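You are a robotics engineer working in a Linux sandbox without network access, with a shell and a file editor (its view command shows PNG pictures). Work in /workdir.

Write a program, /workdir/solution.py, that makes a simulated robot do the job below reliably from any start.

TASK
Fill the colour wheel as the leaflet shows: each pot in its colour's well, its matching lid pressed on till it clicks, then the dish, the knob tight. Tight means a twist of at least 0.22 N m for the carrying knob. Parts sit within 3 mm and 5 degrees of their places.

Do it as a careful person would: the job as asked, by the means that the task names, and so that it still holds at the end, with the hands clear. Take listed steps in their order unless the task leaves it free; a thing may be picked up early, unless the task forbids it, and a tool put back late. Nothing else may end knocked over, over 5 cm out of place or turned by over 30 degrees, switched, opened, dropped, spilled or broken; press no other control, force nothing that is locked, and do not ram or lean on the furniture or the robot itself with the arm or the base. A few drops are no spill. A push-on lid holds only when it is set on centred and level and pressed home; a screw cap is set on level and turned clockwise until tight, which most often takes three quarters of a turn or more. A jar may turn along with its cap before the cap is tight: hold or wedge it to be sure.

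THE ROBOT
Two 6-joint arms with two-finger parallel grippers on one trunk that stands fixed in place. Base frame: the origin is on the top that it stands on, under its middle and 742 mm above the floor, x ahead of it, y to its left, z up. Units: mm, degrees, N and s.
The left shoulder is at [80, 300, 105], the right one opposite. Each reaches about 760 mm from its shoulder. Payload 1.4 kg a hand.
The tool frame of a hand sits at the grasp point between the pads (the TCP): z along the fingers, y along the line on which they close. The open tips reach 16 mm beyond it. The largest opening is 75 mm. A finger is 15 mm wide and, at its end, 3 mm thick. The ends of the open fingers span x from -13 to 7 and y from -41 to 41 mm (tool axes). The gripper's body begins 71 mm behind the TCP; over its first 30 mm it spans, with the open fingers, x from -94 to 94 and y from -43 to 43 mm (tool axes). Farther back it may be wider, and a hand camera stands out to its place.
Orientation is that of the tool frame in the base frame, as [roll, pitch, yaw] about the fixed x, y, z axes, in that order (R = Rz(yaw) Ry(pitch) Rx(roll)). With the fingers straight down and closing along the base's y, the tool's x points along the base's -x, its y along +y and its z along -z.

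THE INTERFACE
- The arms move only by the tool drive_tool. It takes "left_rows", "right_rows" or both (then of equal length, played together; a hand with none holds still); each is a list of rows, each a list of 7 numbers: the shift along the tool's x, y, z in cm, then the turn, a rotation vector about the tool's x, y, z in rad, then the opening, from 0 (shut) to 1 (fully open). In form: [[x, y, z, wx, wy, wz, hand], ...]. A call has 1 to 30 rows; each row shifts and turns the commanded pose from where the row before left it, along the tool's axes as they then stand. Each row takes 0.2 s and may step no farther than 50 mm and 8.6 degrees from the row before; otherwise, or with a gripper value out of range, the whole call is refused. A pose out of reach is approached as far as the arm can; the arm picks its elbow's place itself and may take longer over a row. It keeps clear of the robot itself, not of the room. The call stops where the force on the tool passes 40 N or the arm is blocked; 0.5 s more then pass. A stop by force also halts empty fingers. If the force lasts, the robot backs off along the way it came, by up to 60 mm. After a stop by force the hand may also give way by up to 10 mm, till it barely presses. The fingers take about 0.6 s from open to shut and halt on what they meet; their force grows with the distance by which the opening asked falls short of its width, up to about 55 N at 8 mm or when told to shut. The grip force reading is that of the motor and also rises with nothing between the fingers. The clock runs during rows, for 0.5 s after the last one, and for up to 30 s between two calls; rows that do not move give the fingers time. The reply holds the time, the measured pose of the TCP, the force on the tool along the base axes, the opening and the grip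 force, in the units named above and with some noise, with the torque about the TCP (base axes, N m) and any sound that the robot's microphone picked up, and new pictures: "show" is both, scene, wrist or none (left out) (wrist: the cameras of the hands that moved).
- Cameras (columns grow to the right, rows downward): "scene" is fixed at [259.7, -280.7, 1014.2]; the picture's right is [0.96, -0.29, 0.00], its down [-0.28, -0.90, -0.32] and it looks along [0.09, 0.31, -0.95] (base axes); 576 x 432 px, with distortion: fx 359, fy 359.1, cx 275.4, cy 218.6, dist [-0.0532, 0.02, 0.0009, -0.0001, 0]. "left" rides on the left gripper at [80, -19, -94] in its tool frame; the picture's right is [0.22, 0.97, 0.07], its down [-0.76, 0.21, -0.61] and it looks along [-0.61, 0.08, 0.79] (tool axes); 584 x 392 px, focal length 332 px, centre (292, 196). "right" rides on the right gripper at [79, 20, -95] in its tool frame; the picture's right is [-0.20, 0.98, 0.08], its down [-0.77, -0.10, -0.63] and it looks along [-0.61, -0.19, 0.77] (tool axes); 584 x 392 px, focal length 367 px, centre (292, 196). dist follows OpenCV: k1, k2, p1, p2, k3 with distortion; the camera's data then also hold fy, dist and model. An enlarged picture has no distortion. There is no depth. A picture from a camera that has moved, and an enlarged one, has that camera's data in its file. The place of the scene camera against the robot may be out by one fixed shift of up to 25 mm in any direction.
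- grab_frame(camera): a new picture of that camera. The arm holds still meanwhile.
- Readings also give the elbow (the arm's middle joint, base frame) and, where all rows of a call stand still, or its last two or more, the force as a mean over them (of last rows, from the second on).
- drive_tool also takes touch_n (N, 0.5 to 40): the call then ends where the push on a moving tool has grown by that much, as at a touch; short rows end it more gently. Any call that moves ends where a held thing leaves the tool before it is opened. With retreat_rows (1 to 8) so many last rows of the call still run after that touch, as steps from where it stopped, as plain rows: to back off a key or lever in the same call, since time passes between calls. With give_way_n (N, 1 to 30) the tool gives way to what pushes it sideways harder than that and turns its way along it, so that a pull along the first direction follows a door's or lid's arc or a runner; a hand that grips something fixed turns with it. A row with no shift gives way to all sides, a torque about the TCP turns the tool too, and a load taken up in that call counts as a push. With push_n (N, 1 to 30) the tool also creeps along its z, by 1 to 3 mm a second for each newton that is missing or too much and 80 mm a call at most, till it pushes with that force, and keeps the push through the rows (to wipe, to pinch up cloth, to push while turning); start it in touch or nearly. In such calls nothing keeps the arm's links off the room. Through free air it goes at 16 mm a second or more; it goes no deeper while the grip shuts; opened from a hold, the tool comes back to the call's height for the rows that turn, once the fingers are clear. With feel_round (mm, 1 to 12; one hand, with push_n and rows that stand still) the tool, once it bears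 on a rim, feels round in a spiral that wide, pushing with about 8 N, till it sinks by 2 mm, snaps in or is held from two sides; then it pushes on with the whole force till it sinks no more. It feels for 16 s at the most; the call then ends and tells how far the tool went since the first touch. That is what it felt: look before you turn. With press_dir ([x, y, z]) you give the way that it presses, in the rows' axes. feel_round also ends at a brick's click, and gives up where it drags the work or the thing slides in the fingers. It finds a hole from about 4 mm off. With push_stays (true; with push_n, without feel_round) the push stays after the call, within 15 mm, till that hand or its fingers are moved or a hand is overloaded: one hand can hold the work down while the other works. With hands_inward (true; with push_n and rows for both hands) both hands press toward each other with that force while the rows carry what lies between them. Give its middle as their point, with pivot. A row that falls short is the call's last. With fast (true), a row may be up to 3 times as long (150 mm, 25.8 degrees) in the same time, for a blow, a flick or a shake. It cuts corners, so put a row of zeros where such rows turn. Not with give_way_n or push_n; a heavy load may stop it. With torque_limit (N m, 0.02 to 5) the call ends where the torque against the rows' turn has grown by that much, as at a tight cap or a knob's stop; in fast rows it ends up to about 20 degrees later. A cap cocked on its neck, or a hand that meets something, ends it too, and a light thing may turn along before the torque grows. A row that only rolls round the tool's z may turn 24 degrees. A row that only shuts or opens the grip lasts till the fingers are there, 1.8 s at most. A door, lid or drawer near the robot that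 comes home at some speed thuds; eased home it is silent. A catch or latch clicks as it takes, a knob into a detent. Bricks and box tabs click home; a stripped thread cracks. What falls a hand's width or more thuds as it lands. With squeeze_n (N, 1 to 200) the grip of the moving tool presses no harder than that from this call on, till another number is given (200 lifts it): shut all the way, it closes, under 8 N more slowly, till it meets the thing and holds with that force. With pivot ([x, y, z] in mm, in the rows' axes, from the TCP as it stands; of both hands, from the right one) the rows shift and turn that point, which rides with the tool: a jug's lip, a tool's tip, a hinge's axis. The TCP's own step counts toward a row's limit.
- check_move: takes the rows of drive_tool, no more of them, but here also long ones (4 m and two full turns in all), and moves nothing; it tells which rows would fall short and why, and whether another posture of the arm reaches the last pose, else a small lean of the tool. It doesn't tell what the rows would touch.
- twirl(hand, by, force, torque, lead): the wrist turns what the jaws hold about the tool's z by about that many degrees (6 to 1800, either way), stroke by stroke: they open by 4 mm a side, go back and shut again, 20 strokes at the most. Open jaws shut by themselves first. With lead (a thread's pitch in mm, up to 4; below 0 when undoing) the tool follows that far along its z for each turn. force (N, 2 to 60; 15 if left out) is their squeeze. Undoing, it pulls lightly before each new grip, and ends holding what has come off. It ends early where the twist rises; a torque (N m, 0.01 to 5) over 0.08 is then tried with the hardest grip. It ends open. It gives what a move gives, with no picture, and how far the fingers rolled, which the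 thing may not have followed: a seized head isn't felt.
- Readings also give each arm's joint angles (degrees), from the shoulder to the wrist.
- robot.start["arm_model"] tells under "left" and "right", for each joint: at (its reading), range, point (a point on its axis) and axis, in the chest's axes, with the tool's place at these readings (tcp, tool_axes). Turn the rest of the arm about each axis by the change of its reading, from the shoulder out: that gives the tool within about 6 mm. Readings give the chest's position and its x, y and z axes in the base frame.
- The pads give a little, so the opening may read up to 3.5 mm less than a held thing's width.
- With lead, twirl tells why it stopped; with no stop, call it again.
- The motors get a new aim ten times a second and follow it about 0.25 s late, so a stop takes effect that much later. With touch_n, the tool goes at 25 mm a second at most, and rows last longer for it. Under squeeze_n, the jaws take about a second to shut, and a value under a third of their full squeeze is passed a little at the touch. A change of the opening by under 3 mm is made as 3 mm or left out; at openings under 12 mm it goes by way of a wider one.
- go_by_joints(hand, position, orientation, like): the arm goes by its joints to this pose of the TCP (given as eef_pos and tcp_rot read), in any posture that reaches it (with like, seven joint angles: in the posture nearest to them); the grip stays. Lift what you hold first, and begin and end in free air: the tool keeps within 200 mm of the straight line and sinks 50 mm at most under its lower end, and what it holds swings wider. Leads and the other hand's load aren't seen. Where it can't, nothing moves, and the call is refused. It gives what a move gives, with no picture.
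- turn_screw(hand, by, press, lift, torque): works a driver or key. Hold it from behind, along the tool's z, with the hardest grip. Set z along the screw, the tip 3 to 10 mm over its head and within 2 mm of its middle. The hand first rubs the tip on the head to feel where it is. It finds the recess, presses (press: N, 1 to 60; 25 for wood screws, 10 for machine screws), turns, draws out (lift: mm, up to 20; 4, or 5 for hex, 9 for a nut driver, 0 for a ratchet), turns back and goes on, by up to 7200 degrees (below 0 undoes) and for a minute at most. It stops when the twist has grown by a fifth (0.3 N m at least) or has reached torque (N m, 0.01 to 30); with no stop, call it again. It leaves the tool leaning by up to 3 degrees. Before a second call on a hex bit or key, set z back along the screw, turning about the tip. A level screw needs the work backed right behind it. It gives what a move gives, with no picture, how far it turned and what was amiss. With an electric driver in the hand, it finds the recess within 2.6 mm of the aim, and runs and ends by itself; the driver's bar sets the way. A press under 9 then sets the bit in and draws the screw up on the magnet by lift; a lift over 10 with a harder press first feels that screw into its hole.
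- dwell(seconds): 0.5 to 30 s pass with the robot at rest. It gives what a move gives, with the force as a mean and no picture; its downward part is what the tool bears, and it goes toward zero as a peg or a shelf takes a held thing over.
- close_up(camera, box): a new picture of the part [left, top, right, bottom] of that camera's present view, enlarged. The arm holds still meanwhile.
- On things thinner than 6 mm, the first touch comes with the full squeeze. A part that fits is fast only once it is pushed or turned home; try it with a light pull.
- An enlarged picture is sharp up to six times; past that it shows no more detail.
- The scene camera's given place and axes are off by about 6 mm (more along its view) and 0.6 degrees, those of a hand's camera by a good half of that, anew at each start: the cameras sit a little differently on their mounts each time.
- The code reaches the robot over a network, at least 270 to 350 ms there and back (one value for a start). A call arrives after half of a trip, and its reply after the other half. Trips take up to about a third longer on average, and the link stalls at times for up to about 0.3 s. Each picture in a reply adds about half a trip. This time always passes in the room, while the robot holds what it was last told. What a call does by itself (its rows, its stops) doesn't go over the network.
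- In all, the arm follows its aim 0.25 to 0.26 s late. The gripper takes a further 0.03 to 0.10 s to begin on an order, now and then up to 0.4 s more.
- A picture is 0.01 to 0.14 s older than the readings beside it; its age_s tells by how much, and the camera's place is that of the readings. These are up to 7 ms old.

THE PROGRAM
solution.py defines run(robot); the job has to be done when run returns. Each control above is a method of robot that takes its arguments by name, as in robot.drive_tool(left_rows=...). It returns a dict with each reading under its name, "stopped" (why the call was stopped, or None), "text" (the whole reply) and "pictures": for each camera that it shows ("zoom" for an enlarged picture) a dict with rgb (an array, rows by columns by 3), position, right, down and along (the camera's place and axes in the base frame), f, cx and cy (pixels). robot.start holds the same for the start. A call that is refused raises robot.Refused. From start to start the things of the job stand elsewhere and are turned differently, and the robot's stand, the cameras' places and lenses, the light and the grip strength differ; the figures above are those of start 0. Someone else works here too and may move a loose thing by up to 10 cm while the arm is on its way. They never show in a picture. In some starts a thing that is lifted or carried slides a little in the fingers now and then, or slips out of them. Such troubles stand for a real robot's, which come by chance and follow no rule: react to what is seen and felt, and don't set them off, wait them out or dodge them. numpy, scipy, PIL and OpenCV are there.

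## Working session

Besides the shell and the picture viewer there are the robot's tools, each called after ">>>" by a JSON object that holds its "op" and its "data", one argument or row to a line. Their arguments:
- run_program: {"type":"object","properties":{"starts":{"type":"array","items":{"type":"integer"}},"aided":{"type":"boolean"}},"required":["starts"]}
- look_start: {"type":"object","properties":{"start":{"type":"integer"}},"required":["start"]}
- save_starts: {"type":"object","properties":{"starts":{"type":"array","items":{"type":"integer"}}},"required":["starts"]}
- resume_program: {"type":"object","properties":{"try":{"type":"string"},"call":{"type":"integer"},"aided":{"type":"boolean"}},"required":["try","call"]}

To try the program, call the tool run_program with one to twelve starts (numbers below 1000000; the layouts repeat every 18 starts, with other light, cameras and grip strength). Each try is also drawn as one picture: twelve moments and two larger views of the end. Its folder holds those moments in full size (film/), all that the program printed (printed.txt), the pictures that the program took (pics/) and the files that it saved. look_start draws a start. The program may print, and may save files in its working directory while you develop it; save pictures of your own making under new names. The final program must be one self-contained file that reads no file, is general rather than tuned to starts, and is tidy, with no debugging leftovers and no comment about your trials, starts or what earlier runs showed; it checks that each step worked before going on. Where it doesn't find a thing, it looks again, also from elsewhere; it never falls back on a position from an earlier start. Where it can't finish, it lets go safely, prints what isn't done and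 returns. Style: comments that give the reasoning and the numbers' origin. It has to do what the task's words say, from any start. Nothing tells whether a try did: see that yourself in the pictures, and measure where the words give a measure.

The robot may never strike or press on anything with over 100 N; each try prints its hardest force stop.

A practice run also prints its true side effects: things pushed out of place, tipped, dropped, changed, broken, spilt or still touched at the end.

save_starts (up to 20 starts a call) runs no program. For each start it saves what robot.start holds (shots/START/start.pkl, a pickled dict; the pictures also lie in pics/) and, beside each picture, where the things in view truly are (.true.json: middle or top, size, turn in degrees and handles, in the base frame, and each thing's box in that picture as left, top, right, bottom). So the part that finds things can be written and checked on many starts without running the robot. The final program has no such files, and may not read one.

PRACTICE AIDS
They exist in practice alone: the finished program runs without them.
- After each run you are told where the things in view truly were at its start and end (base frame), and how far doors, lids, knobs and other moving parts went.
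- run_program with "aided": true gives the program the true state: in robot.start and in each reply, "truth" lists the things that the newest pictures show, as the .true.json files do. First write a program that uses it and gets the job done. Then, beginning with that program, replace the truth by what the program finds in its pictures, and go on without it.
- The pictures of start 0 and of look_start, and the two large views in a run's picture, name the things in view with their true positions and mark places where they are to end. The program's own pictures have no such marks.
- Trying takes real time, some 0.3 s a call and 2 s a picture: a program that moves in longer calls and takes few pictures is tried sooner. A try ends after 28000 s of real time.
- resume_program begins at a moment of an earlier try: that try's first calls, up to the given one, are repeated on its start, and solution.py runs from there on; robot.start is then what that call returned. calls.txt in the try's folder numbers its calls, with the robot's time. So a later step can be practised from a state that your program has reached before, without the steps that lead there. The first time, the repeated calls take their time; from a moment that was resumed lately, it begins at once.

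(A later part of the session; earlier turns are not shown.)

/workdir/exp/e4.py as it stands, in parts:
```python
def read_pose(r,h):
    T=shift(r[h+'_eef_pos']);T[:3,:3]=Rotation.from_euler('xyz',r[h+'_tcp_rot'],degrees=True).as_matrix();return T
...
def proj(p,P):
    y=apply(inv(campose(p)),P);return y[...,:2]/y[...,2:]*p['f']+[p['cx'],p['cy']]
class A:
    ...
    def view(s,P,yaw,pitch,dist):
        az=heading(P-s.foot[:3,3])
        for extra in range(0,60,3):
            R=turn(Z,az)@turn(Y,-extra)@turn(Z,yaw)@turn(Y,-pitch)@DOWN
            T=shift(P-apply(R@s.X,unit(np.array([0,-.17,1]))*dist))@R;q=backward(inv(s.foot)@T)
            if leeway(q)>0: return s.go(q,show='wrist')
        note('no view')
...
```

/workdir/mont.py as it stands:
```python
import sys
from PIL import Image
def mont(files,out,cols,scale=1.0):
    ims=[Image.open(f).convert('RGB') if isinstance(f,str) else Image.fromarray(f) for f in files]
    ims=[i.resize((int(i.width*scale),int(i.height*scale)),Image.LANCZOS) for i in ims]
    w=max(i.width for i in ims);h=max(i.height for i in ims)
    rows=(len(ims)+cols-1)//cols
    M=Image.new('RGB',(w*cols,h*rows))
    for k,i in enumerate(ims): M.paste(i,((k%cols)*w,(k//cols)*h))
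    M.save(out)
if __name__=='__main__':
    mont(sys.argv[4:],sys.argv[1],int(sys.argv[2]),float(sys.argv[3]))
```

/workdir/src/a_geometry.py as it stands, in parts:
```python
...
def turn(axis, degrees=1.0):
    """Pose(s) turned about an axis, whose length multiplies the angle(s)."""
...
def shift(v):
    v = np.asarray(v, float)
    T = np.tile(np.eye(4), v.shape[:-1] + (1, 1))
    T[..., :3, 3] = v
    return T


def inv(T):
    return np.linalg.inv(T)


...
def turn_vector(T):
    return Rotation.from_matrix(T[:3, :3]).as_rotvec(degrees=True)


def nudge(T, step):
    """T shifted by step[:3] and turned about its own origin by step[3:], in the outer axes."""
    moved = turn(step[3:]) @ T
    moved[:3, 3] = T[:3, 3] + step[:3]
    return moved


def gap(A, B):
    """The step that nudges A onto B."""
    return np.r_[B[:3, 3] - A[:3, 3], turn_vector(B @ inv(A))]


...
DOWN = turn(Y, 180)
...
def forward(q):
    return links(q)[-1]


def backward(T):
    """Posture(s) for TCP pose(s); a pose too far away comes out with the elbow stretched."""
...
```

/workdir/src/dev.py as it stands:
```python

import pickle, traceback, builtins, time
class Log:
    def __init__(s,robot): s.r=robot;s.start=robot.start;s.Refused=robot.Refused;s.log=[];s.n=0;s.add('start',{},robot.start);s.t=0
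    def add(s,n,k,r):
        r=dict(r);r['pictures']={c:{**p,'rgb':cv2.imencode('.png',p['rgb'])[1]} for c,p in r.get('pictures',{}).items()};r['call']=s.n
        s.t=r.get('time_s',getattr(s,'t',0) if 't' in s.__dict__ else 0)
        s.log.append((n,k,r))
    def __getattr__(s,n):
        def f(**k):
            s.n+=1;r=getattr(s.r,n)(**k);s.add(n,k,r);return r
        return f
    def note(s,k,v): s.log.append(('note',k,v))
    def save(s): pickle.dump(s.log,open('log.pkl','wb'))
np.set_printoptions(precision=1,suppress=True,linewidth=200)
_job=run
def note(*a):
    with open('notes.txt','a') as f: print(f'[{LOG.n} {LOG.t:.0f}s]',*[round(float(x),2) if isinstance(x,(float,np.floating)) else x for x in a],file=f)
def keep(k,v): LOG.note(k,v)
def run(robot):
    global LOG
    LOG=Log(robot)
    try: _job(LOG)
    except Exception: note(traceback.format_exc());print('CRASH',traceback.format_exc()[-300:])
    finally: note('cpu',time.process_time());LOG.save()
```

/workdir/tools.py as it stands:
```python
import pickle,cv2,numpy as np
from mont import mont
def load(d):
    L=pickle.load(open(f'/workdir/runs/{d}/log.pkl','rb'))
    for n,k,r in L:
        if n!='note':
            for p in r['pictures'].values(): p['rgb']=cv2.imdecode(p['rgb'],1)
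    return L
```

```bash
cd /workdir && cat > tmp/s2.py <<'E'
import sys;sys.path[:0]=['/workdir','/workdir/src']
from tools import *;from a_geometry import *
exec(open('/workdir/exp/e4.py').read())
import glob
np.set_printoptions(precision=2,suppress=True,linewidth=190)
def runof(s): return [d.split('/')[-1] for d in sorted(glob.glob(f'/workdir/runs/0[01][901]_start{s}'))][0]
for s in (0,1,3,7,11,12):
  L=pickle.load(open(f'runs/{runof(s)}/log.pkl','rb'))
  for h in('left','right'):
    foot=shift([60,300 if h=='left' else -300,0]);C0=C=read_pose(L[0][2],h);D=[];qp=backward(inv(foot)@C)
    for n,k,r in L[1:]:
        if n!='drive_tool' or h+'_rows' not in k: continue
        for row in k[h+'_rows']: C=C@shift(np.array(row[:3])*10)@turn(np.degrees(row[3:6]))
        qc=backward(inv(foot)@C);q=backward(inv(foot)@read_pose(r,h))
        if h+'_mean force' in r and abs(qc-qp).max()>1:
            D.append((inv(C0)@C,qc-qp,q));qp=qc
    Cs,dq,q=map(np.array,zip(*D));m=abs(dq)>3
    err=lambda x:backward(inv(foot)@nudge(C0,x[:6])@Cs)-q
    R=least_squares(lambda x:(err(x)-np.sign(dq)*x[6:12])[m],np.zeros(12));x=R.x;r=err(x)-np.sign(dq)*x[6:12]
    print(s,h[0],'E',x[:6],'band',x[6:],'sd',np.sqrt((r**2*m).sum(0)/m.sum(0)))
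print(np.c_[dq.round(),err(x)])
E
python3 tmp/s2.py
```

```text
0 l E [-0.67 -0.34  0.22  0.05  0.08  0.16] band [0.04 0.2  0.13 0.51 0.5  0.55] sd [0.15 0.18 0.27 0.11 0.1  0.29]
0 r E [ 2.19  0.17  1.01  0.08 -0.3   0.17] band [-0.01  0.16  0.14  0.53  0.36  0.75] sd [0.06 0.34 0.41 0.4  0.14 0.26]
1 l E [ 0.68  0.82  0.19  0.11 -0.08 -0.06] band [0.05 0.23 0.12 0.35 0.49 0.61] sd [0.08 0.2  0.2  0.27 0.09 0.12]
1 r E [ 0.88  0.11  0.88  0.13 -0.11  0.03] band [0.05 0.15 0.04 0.58 0.49 0.43] sd [0.05 0.15 0.15 0.18 0.09 0.14]
3 l E [-0.2  -0.44 -0.36  0.08 -0.06  0.07] band [0.1  0.1  0.08 0.46 0.49 0.58] sd [0.11 0.26 0.24 0.3  0.1  0.08]
3 r E [ 1.17 -0.53  1.3  -0.06 -0.19  0.25] band [ 0.1   0.07 -0.4   0.43  0.56  0.47] sd [0.14 0.34 0.46 0.31 0.12 0.33]
7 l E [ 0.51  0.03  0.32 -0.21 -0.04  0.  ] band [0.1  0.27 0.29 0.53 0.54 0.54] sd [0.14 0.21 0.23 0.19 0.17 0.13]
7 r E [ 0.62 -0.37  0.27 -0.04 -0.01 -0.01] band [0.03 0.28 0.16 0.42 0.56 0.62] sd [0.08 0.16 0.43 0.35 0.13 0.13]
11 l E [-0.26 -0.91  0.22 -0.11 -0.09 -0.06] band [0.06 0.2  0.03 0.65 0.58 0.43] sd [0.29 0.21 0.22 0.36 0.09 0.14]
11 r E [ 1.91  0.95  2.1   0.08 -0.3   0.02] band [0.   0.2  0.2  0.45 0.59 0.62] sd [0.08 0.21 0.34 0.33 0.23 0.13]
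12 l E [ 0.54 -0.73  0.53 -0.2  -0.13 -0.14] band [0.07 0.18 0.23 0.62 0.75 0.43] sd [0.15 0.27 0.13 0.12 0.18 0.07]
12 r E [ 1.47  0.06  1.47 -0.14 -0.13  0.02] band [ 0.1   0.07 -0.01  0.56  0.41  0.41] sd [0.07 0.29 0.39 0.32 0.2  0.25]
[[   0.    -12.      0.      0.     -0.     -0.      0.01    0.33   -1.01    0.36   -0.22   -0.07]
 [  -0.    -61.     22.     -7.     -0.      1.      1.74    0.04    0.19   -1.15   -1.51   -0.52]
 [  51.     88.    -46.     -0.     -0.     -1.      0.03    0.37   -0.55    0.09    0.07   -0.08]
 [  -8.      4.     -3.     -4.     17.    -72.     -0.06    0.36   -0.24   -0.15    0.22   -0.06]
 [  16.     -2.      5.     -2.    -34.     31.      0.12   -0.06    0.13   -0.39   -0.54    0.5 ]
 [ -18.     -3.      6.     -3.     34.     83.     -0.13   -0.03   -0.12    0.08    0.34    0.78]
 [  15.      7.    -15.     10.    -34.     32.      0.01    0.59   -0.54    0.61   -0.72    0.45]
 [   2.    -32.     45.      4.     17.    -74.     -0.04   -0.26    0.05    0.25    0.21   -0.24]
 [ -36.     -8.      9.      3.      0.     -0.     -0.04   -0.11   -0.25    0.58    0.11    0.3 ]
 [  -0.     30.    -41.     -2.     -0.      0.     -0.1    -0.26    0.45   -0.45   -0.33    0.34]
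 [  17.     21.    -18.    -46.     -0.      1.      0.22   -0.3     0.78   -0.69   -0.56    0.43]
 [ -39.   -105.     58.     42.      1.      1.     -0.15    0.02    0.04    0.52   -0.84   -0.43]]
```

```bash
cd /workdir && cat > exp/e5.py <<'E'
def read_pose(r,h):
    T=shift(r[h+'_eef_pos']);T[:3,:3]=Rotation.from_euler('xyz',r[h+'_tcp_rot'],degrees=True).as_matrix();return T
class A:
    def __init__(s,robot,h):
        s.r=robot;s.h=h;s.foot=shift([60,300 if h=='left' else -300,0]);s.take(robot.start);s.aim=s.q;s.g=1
    def take(s,r): s.T=inv(s.foot)@read_pose(r,s.h);s.q=backward(s.T)
    def play(s,Q,tag='',**kw):
        T=forward(np.r_[[s.aim],Q]);D=inv(T[:-1])@T[1:];s.aim=np.array(Q[-1])
        rows=[[*map(float,d[:3,3]/10),*map(float,np.radians(turn_vector(d))),s.g] for d in D]
        for i in range(0,len(rows),30): r=s.r.drive_tool(**{s.h+'_rows':rows[i:i+30]},**kw)
        s.take(r)
        if tag: note(tag,s.T[:3,3],'cmd-read',gap(s.T,forward(s.aim)),'dq',(s.aim-s.q).round(2).tolist(),'F',r.get(s.h+'_mean force',r[s.h+'_ft_force']),r[s.h+'_torque'],r['stopped'],[l for l in r['text'].split('\n') if not l.startswith(('left','right','chest','time'))])
        return r
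    def go(s,q,n=25,**kw): return s.play(np.r_[np.linspace(s.aim,q,n+1)[1:],[q],[q]],**kw)
BAND=np.array([.07,.18,.15])
def run(robot):
    a=A(robot,'left');a.g=0;rng=np.random.default_rng(0)
    T=shift([440,0,60])@turn(Y,-25)@DOWN;a.go(backward(T),tag='go')
    for comp in(0,1):
      for i in range(5):
        goal=T[:3,3]+rng.normal(0,2,3);E=[]
        for it in range(4):
            e=goal-a.T[:3,3];J=np.array([(forward(a.q+d)-forward(a.q))[:3,3] for d in np.eye(6)[:3]*.1]).T*10;dq=np.linalg.solve(J,e)
            if i==0 and it==0: last=np.sign(a.aim-a.q)[:3]
            dq[abs(dq)<.02]=0;new=np.where(dq==0,last,np.sign(dq));d=dq+comp*.8*(new-last)*BAND;last=new
            a.play([a.aim+np.r_[d,0,0,0]]*2);E.append(goal-a.T[:3,3])
        note(comp,*E,(a.aim-a.q).round(2).tolist())
    for j in range(3):
        o=[]
        for d in [.1]*6+[-.1]*8+[.1]*2:
            p=a.T[:3,3];a.play([a.aim+np.eye(6)[j]*d]);v=(forward(a.q+np.eye(6)[j])-forward(a.q))[:3,3];o.append((a.T[:3,3]-p)@v/(v@v))
        note('joint',j,np.round(o,2).tolist())
    low=lambda z:backward(shift([0,0,-z])@forward(a.aim))
    a.go(low(60),12,touch_n=5,tag='touch');a.go(a.aim,1,tag='still');a.aim=a.q
    a.go(low(-15),4,tag='up15');a.go(low(12),4,tag='down12')
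    for i in range(7): a.go(low(5),3,tag='down5')
    a.go(low(-35),5,tag='up35')
    for f in (8,15,25):
        a.go(a.aim,15,tag=f'push{f}',push_n=f,press_dir=(-a.T[2,:3]).tolist());a.go(a.aim,1,tag='still')
    a.go(low(-40),5,tag='up40')
E
cat src/a_geometry.py exp/e5.py src/dev.py > solution.py
```

```text
(no output)
```

>>> {"op": "run_program", "data": {
  "starts": [16]
}}

```text
start 16: the program ran to its end; ended at 143 s after 108 calls; force stops 1, the hardest at 46 N; side effects: none; picture: runs/012_start16/film.png
truly, at the start (base frame, mm): red paint pot middle [247.0, 283.0, 14.0], turned -59.0 degrees; orange paint pot middle [635.0, -17.0, 25.0], turned 42.0 degrees; yellow paint pot middle [603.0, 271.0, 25.0], turned -173.0 degrees; green paint pot middle [240.0, 355.0, 19.0], turned 97.0 degrees; teal paint pot middle [365.0, 291.0, 25.0], turned 61.0 degrees; blue paint pot middle [347.0, 370.0, 25.0], turned 163.0 degrees; purple paint pot middle [303.0, 152.0, 25.0], turned 57.0 degrees; pink paint pot middle [437.0, 399.0, 25.0], turned 62.0 degrees; mixing dish middle [568.0, -267.0, 19.0], turned 18.0 degrees; red pot lid middle [346.0, -261.0, 13.0], turned 171.0 degrees; orange pot lid middle [407.0, -338.0, 13.0], turned 16.0 degrees; yellow pot lid middle [299.0, 14.0, 13.0], turned -110.0 degrees; green pot lid middle [311.0, 58.0, 13.0], turned -36.0 degrees; teal pot lid middle [464.0, -220.0, 13.0], turned -103.0 degrees; blue pot lid middle [477.0, -319.0, 13.0], turned -171.0 degrees; pink pot lid middle [399.0, -117.0, 13.0], turned 129.0 degrees
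truly, at the end (base frame, mm): red paint pot middle [247.0, 283.0, 14.0], turned -59.0 degrees; orange paint pot middle [635.0, -17.0, 25.0], turned 42.0 degrees; yellow paint pot middle [603.0, 270.0, 25.0], turned -173.0 degrees; green paint pot middle [240.0, 355.0, 19.0], turned 97.0 degrees; teal paint pot middle [365.0, 291.0, 25.0], turned 61.0 degrees; blue paint pot middle [347.0, 371.0, 25.0], turned 163.0 degrees; purple paint pot middle [304.0, 152.0, 25.0], turned 57.0 degrees; pink paint pot middle [437.0, 399.0, 25.0], turned 62.0 degrees; mixing dish middle [568.0, -267.0, 19.0], turned 18.0 degrees; red pot lid middle [346.0, -261.0, 13.0], turned 171.0 degrees; orange pot lid middle [407.0, -338.0, 13.0], turned 16.0 degrees; yellow pot lid middle [300.0, 14.0, 13.0], turned -110.0 degrees; green pot lid middle [312.0, 58.0, 13.0], turned -36.0 degrees; teal pot lid middle [464.0, -220.0, 13.0], turned -103.0 degrees; blue pot lid middle [477.0, -319.0, 13.0], turned -171.0 degrees; pink pot lid middle [399.0, -117.0, 13.0], turned 129.0 degrees
```

```bash
cd /workdir && cat runs/012_start16/notes.txt
```

```text
[1 6s] go [437.6  -0.6  59.5] cmd-read [ 2.4  0.6  0.5  0.5 -0.5  0. ] dq [-0.11, 0.07, -0.1, -0.47, 0.46, -0.09] F [2.04, -0.18, 1.19] [-0.04, 0.07, 0.0] None []
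[5 11s] 0 [ 0.2 -0.2 -0.5] [-1.   0.1 -1.1] [ 0.8 -0.1  1.4] [-0.2  0.3  0.5] [-0.04, 0.11, -0.24, -0.22, 0.34, -0.12]
[9 16s] 0 [-0.5 -0.4 -0.5] [-0.1  0.1 -0.2] [-0.1  0.1 -0.2] [-0.1  0.1 -0.2] [-0.07, 0.12, -0.12, -0.22, 0.35, -0.1]
[13 20s] 0 [ 1.3  0.6 -0. ] [-1.6 -0.3 -0.2] [-0.5 -0.1  0.2] [-0.3  0.6  0.6] [0.04, -0.13, 0.12, -0.19, 0.36, -0.08]
[17 25s] 0 [ 0.9 -0.   1.4] [ 0.1 -0.1  0.4] [-0.2 -0.6 -0. ] [-0.6  0.1 -0.3] [-0.03, -0.36, 0.18, -0.22, 0.35, -0.12]
[21 30s] 0 [1.2 0.1 0.3] [-1.5 -0.1 -2.7] [-0.7 -0.3 -0.2] [ 0.1 -0.1 -0.1] [-0.1, -0.1, 0.37, -0.32, 0.36, -0.08]
[25 35s] 1 [-0.7  0.2  0.9] [-0.8 -1.2  0.7] [1.7 1.3 1.1] [-1.7 -0.5 -1.7] [0.0, -0.15, 0.4, -0.25, 0.34, -0.12]
[29 40s] 1 [ 0.4  0.5 -0.1] [ 0.4 -0.8  0. ] [ 0.2 -0.2 -0.1] [ 0.2 -0.2 -0.1] [-0.18, 0.12, 0.04, -0.18, 0.26, -0.09]
[33 44s] 1 [-0.2  1.2  0.2] [-0.8 -0.  -0.6] [-0.1 -0.3  0.3] [0.3 0.5 0.9] [0.03, -0.41, 0.48, -0.2, 0.17, -0.06]
[37 49s] 1 [ 0.4  0.2 -0.1] [-2.1 -1.5 -1.1] [2.1 0.5 1.8] [ 1.6 -0.2  1.3] [-0.03, -0.12, -0.12, -0.24, 0.24, -0.13]
[41 54s] 1 [-2.3  0.2 -0.6] [ 2.  -0.8 -0.9] [ 0.4 -0.  -1. ] [-0.3  0.4 -0.6] [-0.14, 0.28, -0.12, -0.23, 0.16, -0.09]
[57 70s] joint 0 [0.0, 0.08, 0.13, 0.0, 0.09, 0.11, 0.01, -0.08, -0.11, -0.12, 0.0, -0.1, -0.13, -0.04, 0.09, 0.08]
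[73 86s] joint 1 [0.0, 0.03, 0.27, 0.02, 0.1, 0.07, 0.0, -0.01, -0.03, 0.0, -0.16, -0.17, -0.02, 0.06, 0.13, 0.02]
[89 102s] joint 2 [0.23, 0.12, 0.04, 0.0, 0.5, 0.0, -0.07, 0.0, -0.46, -0.47, -0.21, 0.0, 0.19, -0.09, 0.02, 0.3]
[90 104s] touch [439.8  -2.   24.7] cmd-read [ -0.    0.2 -24.9   0.3   0.   -0. ] dq [-0.09, 1.97, 3.05, -4.98, 0.28, -0.05] F [-3.2, -0.4, -0.5] [0.02, -0.04, 0.02] stopped in row 10 (left hand): the force on the tool changed by as much as was asked; the commanded pose now lies on the row's line, as far along as the tool got ["stopped in row 10 (left hand): the force on the tool changed by as much as was asked; the commanded pose now lies on the row's line, as far along as the tool got"]
[91 106s] still [439.8  -1.9  24.8] cmd-read [ -0.    0.1 -25.    0.3   0.   -0. ] dq [-0.1, 1.97, 3.06, -5.0, 0.28, -0.03] F [-4.33, 0.16, -0.5] [-0.01, -0.02, -0.01] None []
[92 108s] up15 [439.8  -2.5  35.7] cmd-read [ 0.   0.6  4.1 -0.  -0.4  0. ] dq [0.08, -0.57, -0.03, 0.2, -0.03, -0.08] F [0.26, 0.29, -1.85] [0.0, -0.07, 0.0] None []
[93 110s] down12 [436.6  -2.4  28. ] cmd-read [ 3.2  0.5 -0.2 -0.  -0.7  0. ] dq [0.07, 0.13, 0.03, -0.86, -0.03, -0.06] F [0.39, -0.39, 1.31] [-0.02, 0.06, 0.01] None []
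[94 112s] down5 [435.8  -2.8  23.7] cmd-read [ 4.   0.9 -0.9 -0.  -0.8  0. ] dq [0.13, 0.27, 0.02, -1.08, -0.05, -0.12] F [-0.11, 0.44, 3.96] [-0.03, 0.05, 0.0] None []
[95 113s] down5 [435.8  -2.   22.5] cmd-read [ 4.   0.1 -4.7 -0.  -0.9 -0.1] dq [0.02, 0.47, 0.66, -2.02, -0.05, -0.11] F [-1.83, 0.21, 13.59] [0.0, 0.09, 0.01] None []
[96 115s] down5 [435.4  -2.4  21.2] cmd-read [ 4.4  0.5 -8.4 -0.  -0.6  0. ] dq [0.07, 1.07, 0.57, -2.24, -0.03, -0.07] F [-4.79, 0.05, 21.21] [-0.03, 0.15, 0.0] None []
[97 117s] down5 [435.   -2.3  18.1] cmd-read [  4.8   0.4 -10.3  -0.   -0.8   0. ] dq [0.06, 1.17, 0.93, -2.9, -0.02, -0.05] F [-9.36, 0.57, 25.51] [-0.01, 0.08, 0.02] None []
[98 119s] down5 [433.5  -2.1  14.9] cmd-read [  6.3   0.2 -12.1  -0.   -0.9   0. ] dq [0.03, 1.57, 0.79, -3.26, -0.01, -0.03] F [-8.84, -0.22, 31.09] [0.02, 0.15, 0.02] None []
[99 120s] down5 [432.1  -2.4  13.1] cmd-read [  7.7   0.5 -15.3  -0.   -1.1   0. ] dq [0.07, 2.0, 0.98, -4.08, -0.03, -0.07] F [-10.67, 0.16, 37.71] [0.01, 0.14, 0.0] None []
[100 122s] down5 [435.6  -2.6  21.5] cmd-read [  4.2   0.7 -28.7  -0.1   0.2   0.1] dq [0.13, 3.36, 1.86, -5.03, -0.11, -0.03] F [-4.7, -1.0, 14.3] [0.03, 0.09, 0.03] stopped in row 2 (left hand): the force on the tool passed its limit at 46 N (the readings are from after the stop); the commanded pose is now the measured one ['stops so far: 1, the hardest at 46 N', 'stopped in row 2 (left hand): the force on the tool passed its limit at 46 N (the readings are from after the stop); the commanded pose is now the measured one']
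[101 124s] up35 [433.9  -2.1  44.5] cmd-read [  5.9   0.2 -16.7  -0.   -1.    0. ] dq [0.03, 1.45, 2.05, -4.5, -0.01, -0.03] F [0.31, -0.18, -1.77] [0.01, -0.04, -0.01] None ['stops so far: 1, the hardest at 46 N']
[102 128s] push8 [430.5  -1.7  23. ] cmd-read [ 9.3 -0.2  4.8 -0.  -1.3  0. ] dq [-0.03, 0.58, -1.69, -0.19, 0.01, 0.02] F [-1.38, -0.14, 5.82] [0.01, 0.07, -0.01] None ['stops so far: 1, the hardest at 46 N']
[103 129s] still [430.5  -1.7  23. ] cmd-read [ 9.3 -0.2  4.8 -0.  -1.3  0. ] dq [-0.03, 0.58, -1.69, -0.19, 0.01, 0.02] F [-2.74, -0.35, 8.28] [0.0, 0.05, -0.01] None ['stops so far: 1, the hardest at 46 N']
[104 134s] push15 [430.4  -2.   22. ] cmd-read [ 9.4  0.1  5.8 -0.  -1.3  0.1] dq [0.01, 0.53, -1.85, 0.02, 0.04, 0.08] F [-3.56, -0.02, 15.79] [0.0, 0.07, 0.02] None ['stops so far: 1, the hardest at 46 N']
[105 135s] still [430.4  -2.   22. ] cmd-read [ 9.4  0.1  5.8 -0.  -1.3  0.1] dq [0.01, 0.53, -1.85, 0.02, 0.04, 0.08] F [-2.95, -0.21, 16.45] [0.02, 0.12, 0.02] None ['stops so far: 1, the hardest at 46 N']
[106 139s] push25 [430.   -2.4  20.4] cmd-read [ 9.8  0.5  7.4 -0.  -1.2  0.1] dq [0.07, 0.57, -2.33, 0.56, 0.01, 0.03] F [-7.04, 0.15, 24.78] [-0.02, 0.13, -0.03] None ['stops so far: 1, the hardest at 46 N']
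[107 140s] still [430.1  -2.4  20.4] cmd-read [ 9.7  0.5  7.4 -0.  -1.2  0.1] dq [0.07, 0.55, -2.3, 0.55, 0.01, 0.03] F [-6.95, 0.22, 25.59] [0.01, 0.15, -0.01] None ['stops so far: 1, the hardest at 46 N']
[108 143s] up40 [435.5  -2.2  46.1] cmd-read [ 4.3  0.3 21.7 -0.  -1.   0.1] dq [0.04, -0.89, -3.5, 3.39, 0.03, 0.06] F [0.41, -0.32, -1.54] [-0.02, -0.01, 0.01] None ['stops so far: 1, the hardest at 46 N']
[108 143s] cpu 0.69
```

```bash
cd /workdir
cat > tmp/s3.py <<'E'
import sys;sys.path[:0]=['/workdir','/workdir/src']
from tools import *
import json
st=pickle.load(open('shots/3/start.pkl','rb'));print({k:v for k,v in st['arm_model']['left'].items()}); print({k:v for k,v in st['pictures']['left'].items() if k!='rgb'})
import glob
for s in range(18):
    d={}
    for k in(s,s+18):
        for f in glob.glob(f'shots/{k}/pics/*.true.json'):
            j=json.load(open(f));j=j if isinstance(j,list) else j['things']
            for t in j: d.setdefault(t['name'],t)
    if s==3: print(d['red paint pot'],d.get('mixing dish'))
    print(s,[(n[:5],d[n].get('middle_mm',d[n].get('middle')),d[n].get('size_mm',d[n].get('size'))) for n in('mixing dish','carrying knob','wheel base') if n in d])
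E
python3 tmp/s3.py
```

```text
{'at': [0.27, 24.47, 0.0, 77.81, 77.3, 89.54, 0.78], 'range': [[-148.0, 173.0], [-88.0, 118.0], [0.0, 0.0], [2.0, 175.0], [-88.0, 88.0], [2.0, 178.0], [-118.0, 118.0]], 'point': [[60.0, 300.0, -40.9], [80.0, 299.9, 0.0], [80.0, 299.9, 0.0], [189.4, 299.4, 240.3], [441.5, 298.2, 246.8], [481.5, 298.0, 173.1], [442.3, 297.9, 137.5]], 'axis': [[0.0, 0.0, -1.0], [0.0047, 1.0, 0.0], [0.0, 0.0, 0.0], [0.0047, 1.0, 0.0], [0.0047, 1.0, 0.0], [1.0, -0.0047, 0.0073], [-0.0073, 0.008, 0.9999]], 'slides': [False, False, False, False, False, False, False], 'tcp': [399.3, 296.5, 6.2], 'tool_axes': [[-0.9999, -0.0088, -0.0072], [-0.0088, 0.9999, -0.0081], [0.0073, -0.008, -0.9999]]}
{'position': array([322.7, 282.6, 205.9]), 'right': array([-0.2261,  0.97  , -0.0892]), 'down': array([0.7089, 0.2266, 0.6679]), 'along': array([ 0.6681,  0.0878, -0.7389]), 'f': 308.5, 'cx': 292.0, 'cy': 196.0, 'age_s': 0.111}
0 [('mixin', None, [151.0, 151.0, 24.0]), ('carry', None, [36.0, 36.0, 28.0]), ('wheel', None, [224.0, 224.0, 101.0])]
1 [('mixin', None, [154.0, 154.0, 24.0])]
2 [('mixin', None, [145.0, 145.0, 23.0])]
{'name': 'red paint pot', 'centre': [496.0, 408.0, 28.0], 'size': [40.0, 40.0, 37.0], 'yaw': -114.0, 'tilt': 0, 'foot_top_z': [10.0, 47.0], 'box': [154, 304, 174, 323]} {'name': 'mixing dish', 'centre': [567.0, -228.0, 21.0], 'size': [150.0, 150.0, 23.0], 'yaw': -93.0, 'tilt': 0, 'foot_top_z': [10.0, 33.0], 'box': [370, 245, 437, 305]}
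3 [('mixin', None, [150.0, 150.0, 23.0])]
4 [('mixin', None, [148.0, 148.0, 23.0])]
5 [('mixin', None, [145.0, 145.0, 23.0])]
6 [('mixin', None, [152.0, 152.0, 24.0])]
7 [('mixin', None, [147.0, 147.0, 23.0])]
8 [('mixin', None, [152.0, 152.0, 24.0])]
9 [('mixin', None, [145.0, 145.0, 23.0])]
10 [('mixin', None, [147.0, 147.0, 23.0]), ('carry', None, [35.0, 35.0, 27.0]), ('wheel', None, [217.0, 217.0, 98.0])]
11 [('mixin', None, [144.0, 144.0, 22.0])]
12 [('mixin', None, [146.0, 146.0, 23.0])]
13 [('mixin', None, [153.0, 153.0, 24.0])]
14 [('mixin', None, [144.0, 144.0, 22.0])]
15 [('mixin', None, [153.0, 153.0, 24.0])]
16 [('mixin', None, [149.0, 149.0, 23.0])]
17 [('mixin', None, [149.0, 149.0, 23.0]), ('carry', None, [36.0, 36.0, 27.0]), ('wheel', None, [221.0, 221.0, 100.0])]
```

```bash
cd /workdir && python3 - <<'E'
s=open('exp/e4.py').read()
s=s[:s.index('def run(robot)')]+'''
def run(robot):
    arms=[A(robot,h) for h in('left','right')]
    for a in arms: a.go(a.q+[0,-15,0,0,0,0]);a.home=a.q
    def shot(a,P,r,views):
        P=np.array(P,float)
        for v in views:
            x=a.view(P,*v)
            if x: p=x['pictures'][a.h];u=proj(p,P);d=r/v[2]*p['f'];robot.close_up(camera=a.h,box=[int(u[0]-d*1.2),int(max(0,u[1]-d)),int(u[0]+d*1.2),int(u[1]+d)])
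        a.go(a.q+[0,-15,0,0,0,0])
    a=arms[0]
    shot(a,[459,387,18],42,[(0,0,200),(0,45,230)])
    shot(a,[604,297,22],42,[(0,20,230),(0,50,260)])
    shot(a,[491,71,50],75,[(0,30,280),(0,52,280)])
    a.go(a.home);a=arms[1]
    shot(a,[475,-73,11],42,[(0,10,230),(0,45,230)])
    shot(a,[589,-218,16],70,[(0,20,230),(0,47,250)])
'''
open('exp/e6.py','w').write(s)
E
cat src/a_geometry.py exp/e6.py src/dev.py > solution.py
```

```text
(no output)
```

>>> {"op": "run_program", "data": {
  "starts": [10]
}}

```text
start 10: the program ran to its end; ended at 92 s after 32 calls; force stops 0; side effects: none; picture: runs/013_start10/film.png
truly, at the start (base frame, mm): red paint pot middle [331.0, 268.0, 22.0], turned -77.0 degrees; orange paint pot middle [310.0, 305.0, 22.0], turned -178.0 degrees; yellow paint pot middle [592.0, 368.0, 22.0], turned 160.0 degrees; green paint pot middle [636.0, -65.0, 22.0], turned -78.0 degrees; teal paint pot middle [604.0, 297.0, 22.0], turned 24.0 degrees; purple paint pot middle [368.0, 451.0, 22.0], turned 110.0 degrees; pink paint pot middle [539.0, 365.0, 22.0], turned -172.0 degrees; mixing dish middle [589.0, -218.0, 16.0], turned -138.0 degrees; red pot lid middle [475.0, -73.0, 11.0], turned -83.0 degrees; green pot lid middle [314.0, -295.0, 7.0], turned 4.0 degrees; teal pot lid middle [388.0, -318.0, 11.0], turned -162.0 degrees; blue pot lid middle [325.0, 131.0, 11.0], turned 147.0 degrees; purple pot lid middle [325.0, 43.0, 11.0], turned 125.0 degrees; pink pot lid middle [447.0, -299.0, 11.0], turned 62.0 degrees; carrying knob middle [459.0, 387.0, 18.0], turned -76.0 degrees; wheel base middle [491.0, 71.0, 53.0], turned -87.0 degrees
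truly, at the end (base frame, mm): red paint pot middle [331.0, 268.0, 22.0], turned -77.0 degrees; orange paint pot middle [310.0, 305.0, 22.0], turned -178.0 degrees; yellow paint pot middle [592.0, 368.0, 22.0], turned 160.0 degrees; green paint pot middle [636.0, -65.0, 22.0], turned -78.0 degrees; teal paint pot middle [604.0, 297.0, 22.0], turned 24.0 degrees; blue paint pot middle [581.0, 436.0, 22.0], turned 62.0 degrees; purple paint pot middle [368.0, 451.0, 22.0], turned 110.0 degrees; pink paint pot middle [539.0, 365.0, 22.0], turned -172.0 degrees; mixing dish middle [589.0, -218.0, 16.0], turned -138.0 degrees; red pot lid middle [475.0, -73.0, 11.0], turned -83.0 degrees; yellow pot lid middle [334.0, -149.0, 11.0], turned -30.0 degrees; green pot lid middle [314.0, -295.0, 7.0], turned 4.0 degrees; teal pot lid middle [388.0, -318.0, 11.0], turned -162.0 degrees; blue pot lid middle [325.0, 131.0, 11.0], turned 147.0 degrees; purple pot lid middle [325.0, 43.0, 11.0], turned 125.0 degrees; pink pot lid middle [447.0, -299.0, 11.0], turned 62.0 degrees
```

```bash
cd /workdir && python3 mont.py tmp/a.png 3 1.1 runs/013_start10/pics/*zoom.png
```

```text
(no output)
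```

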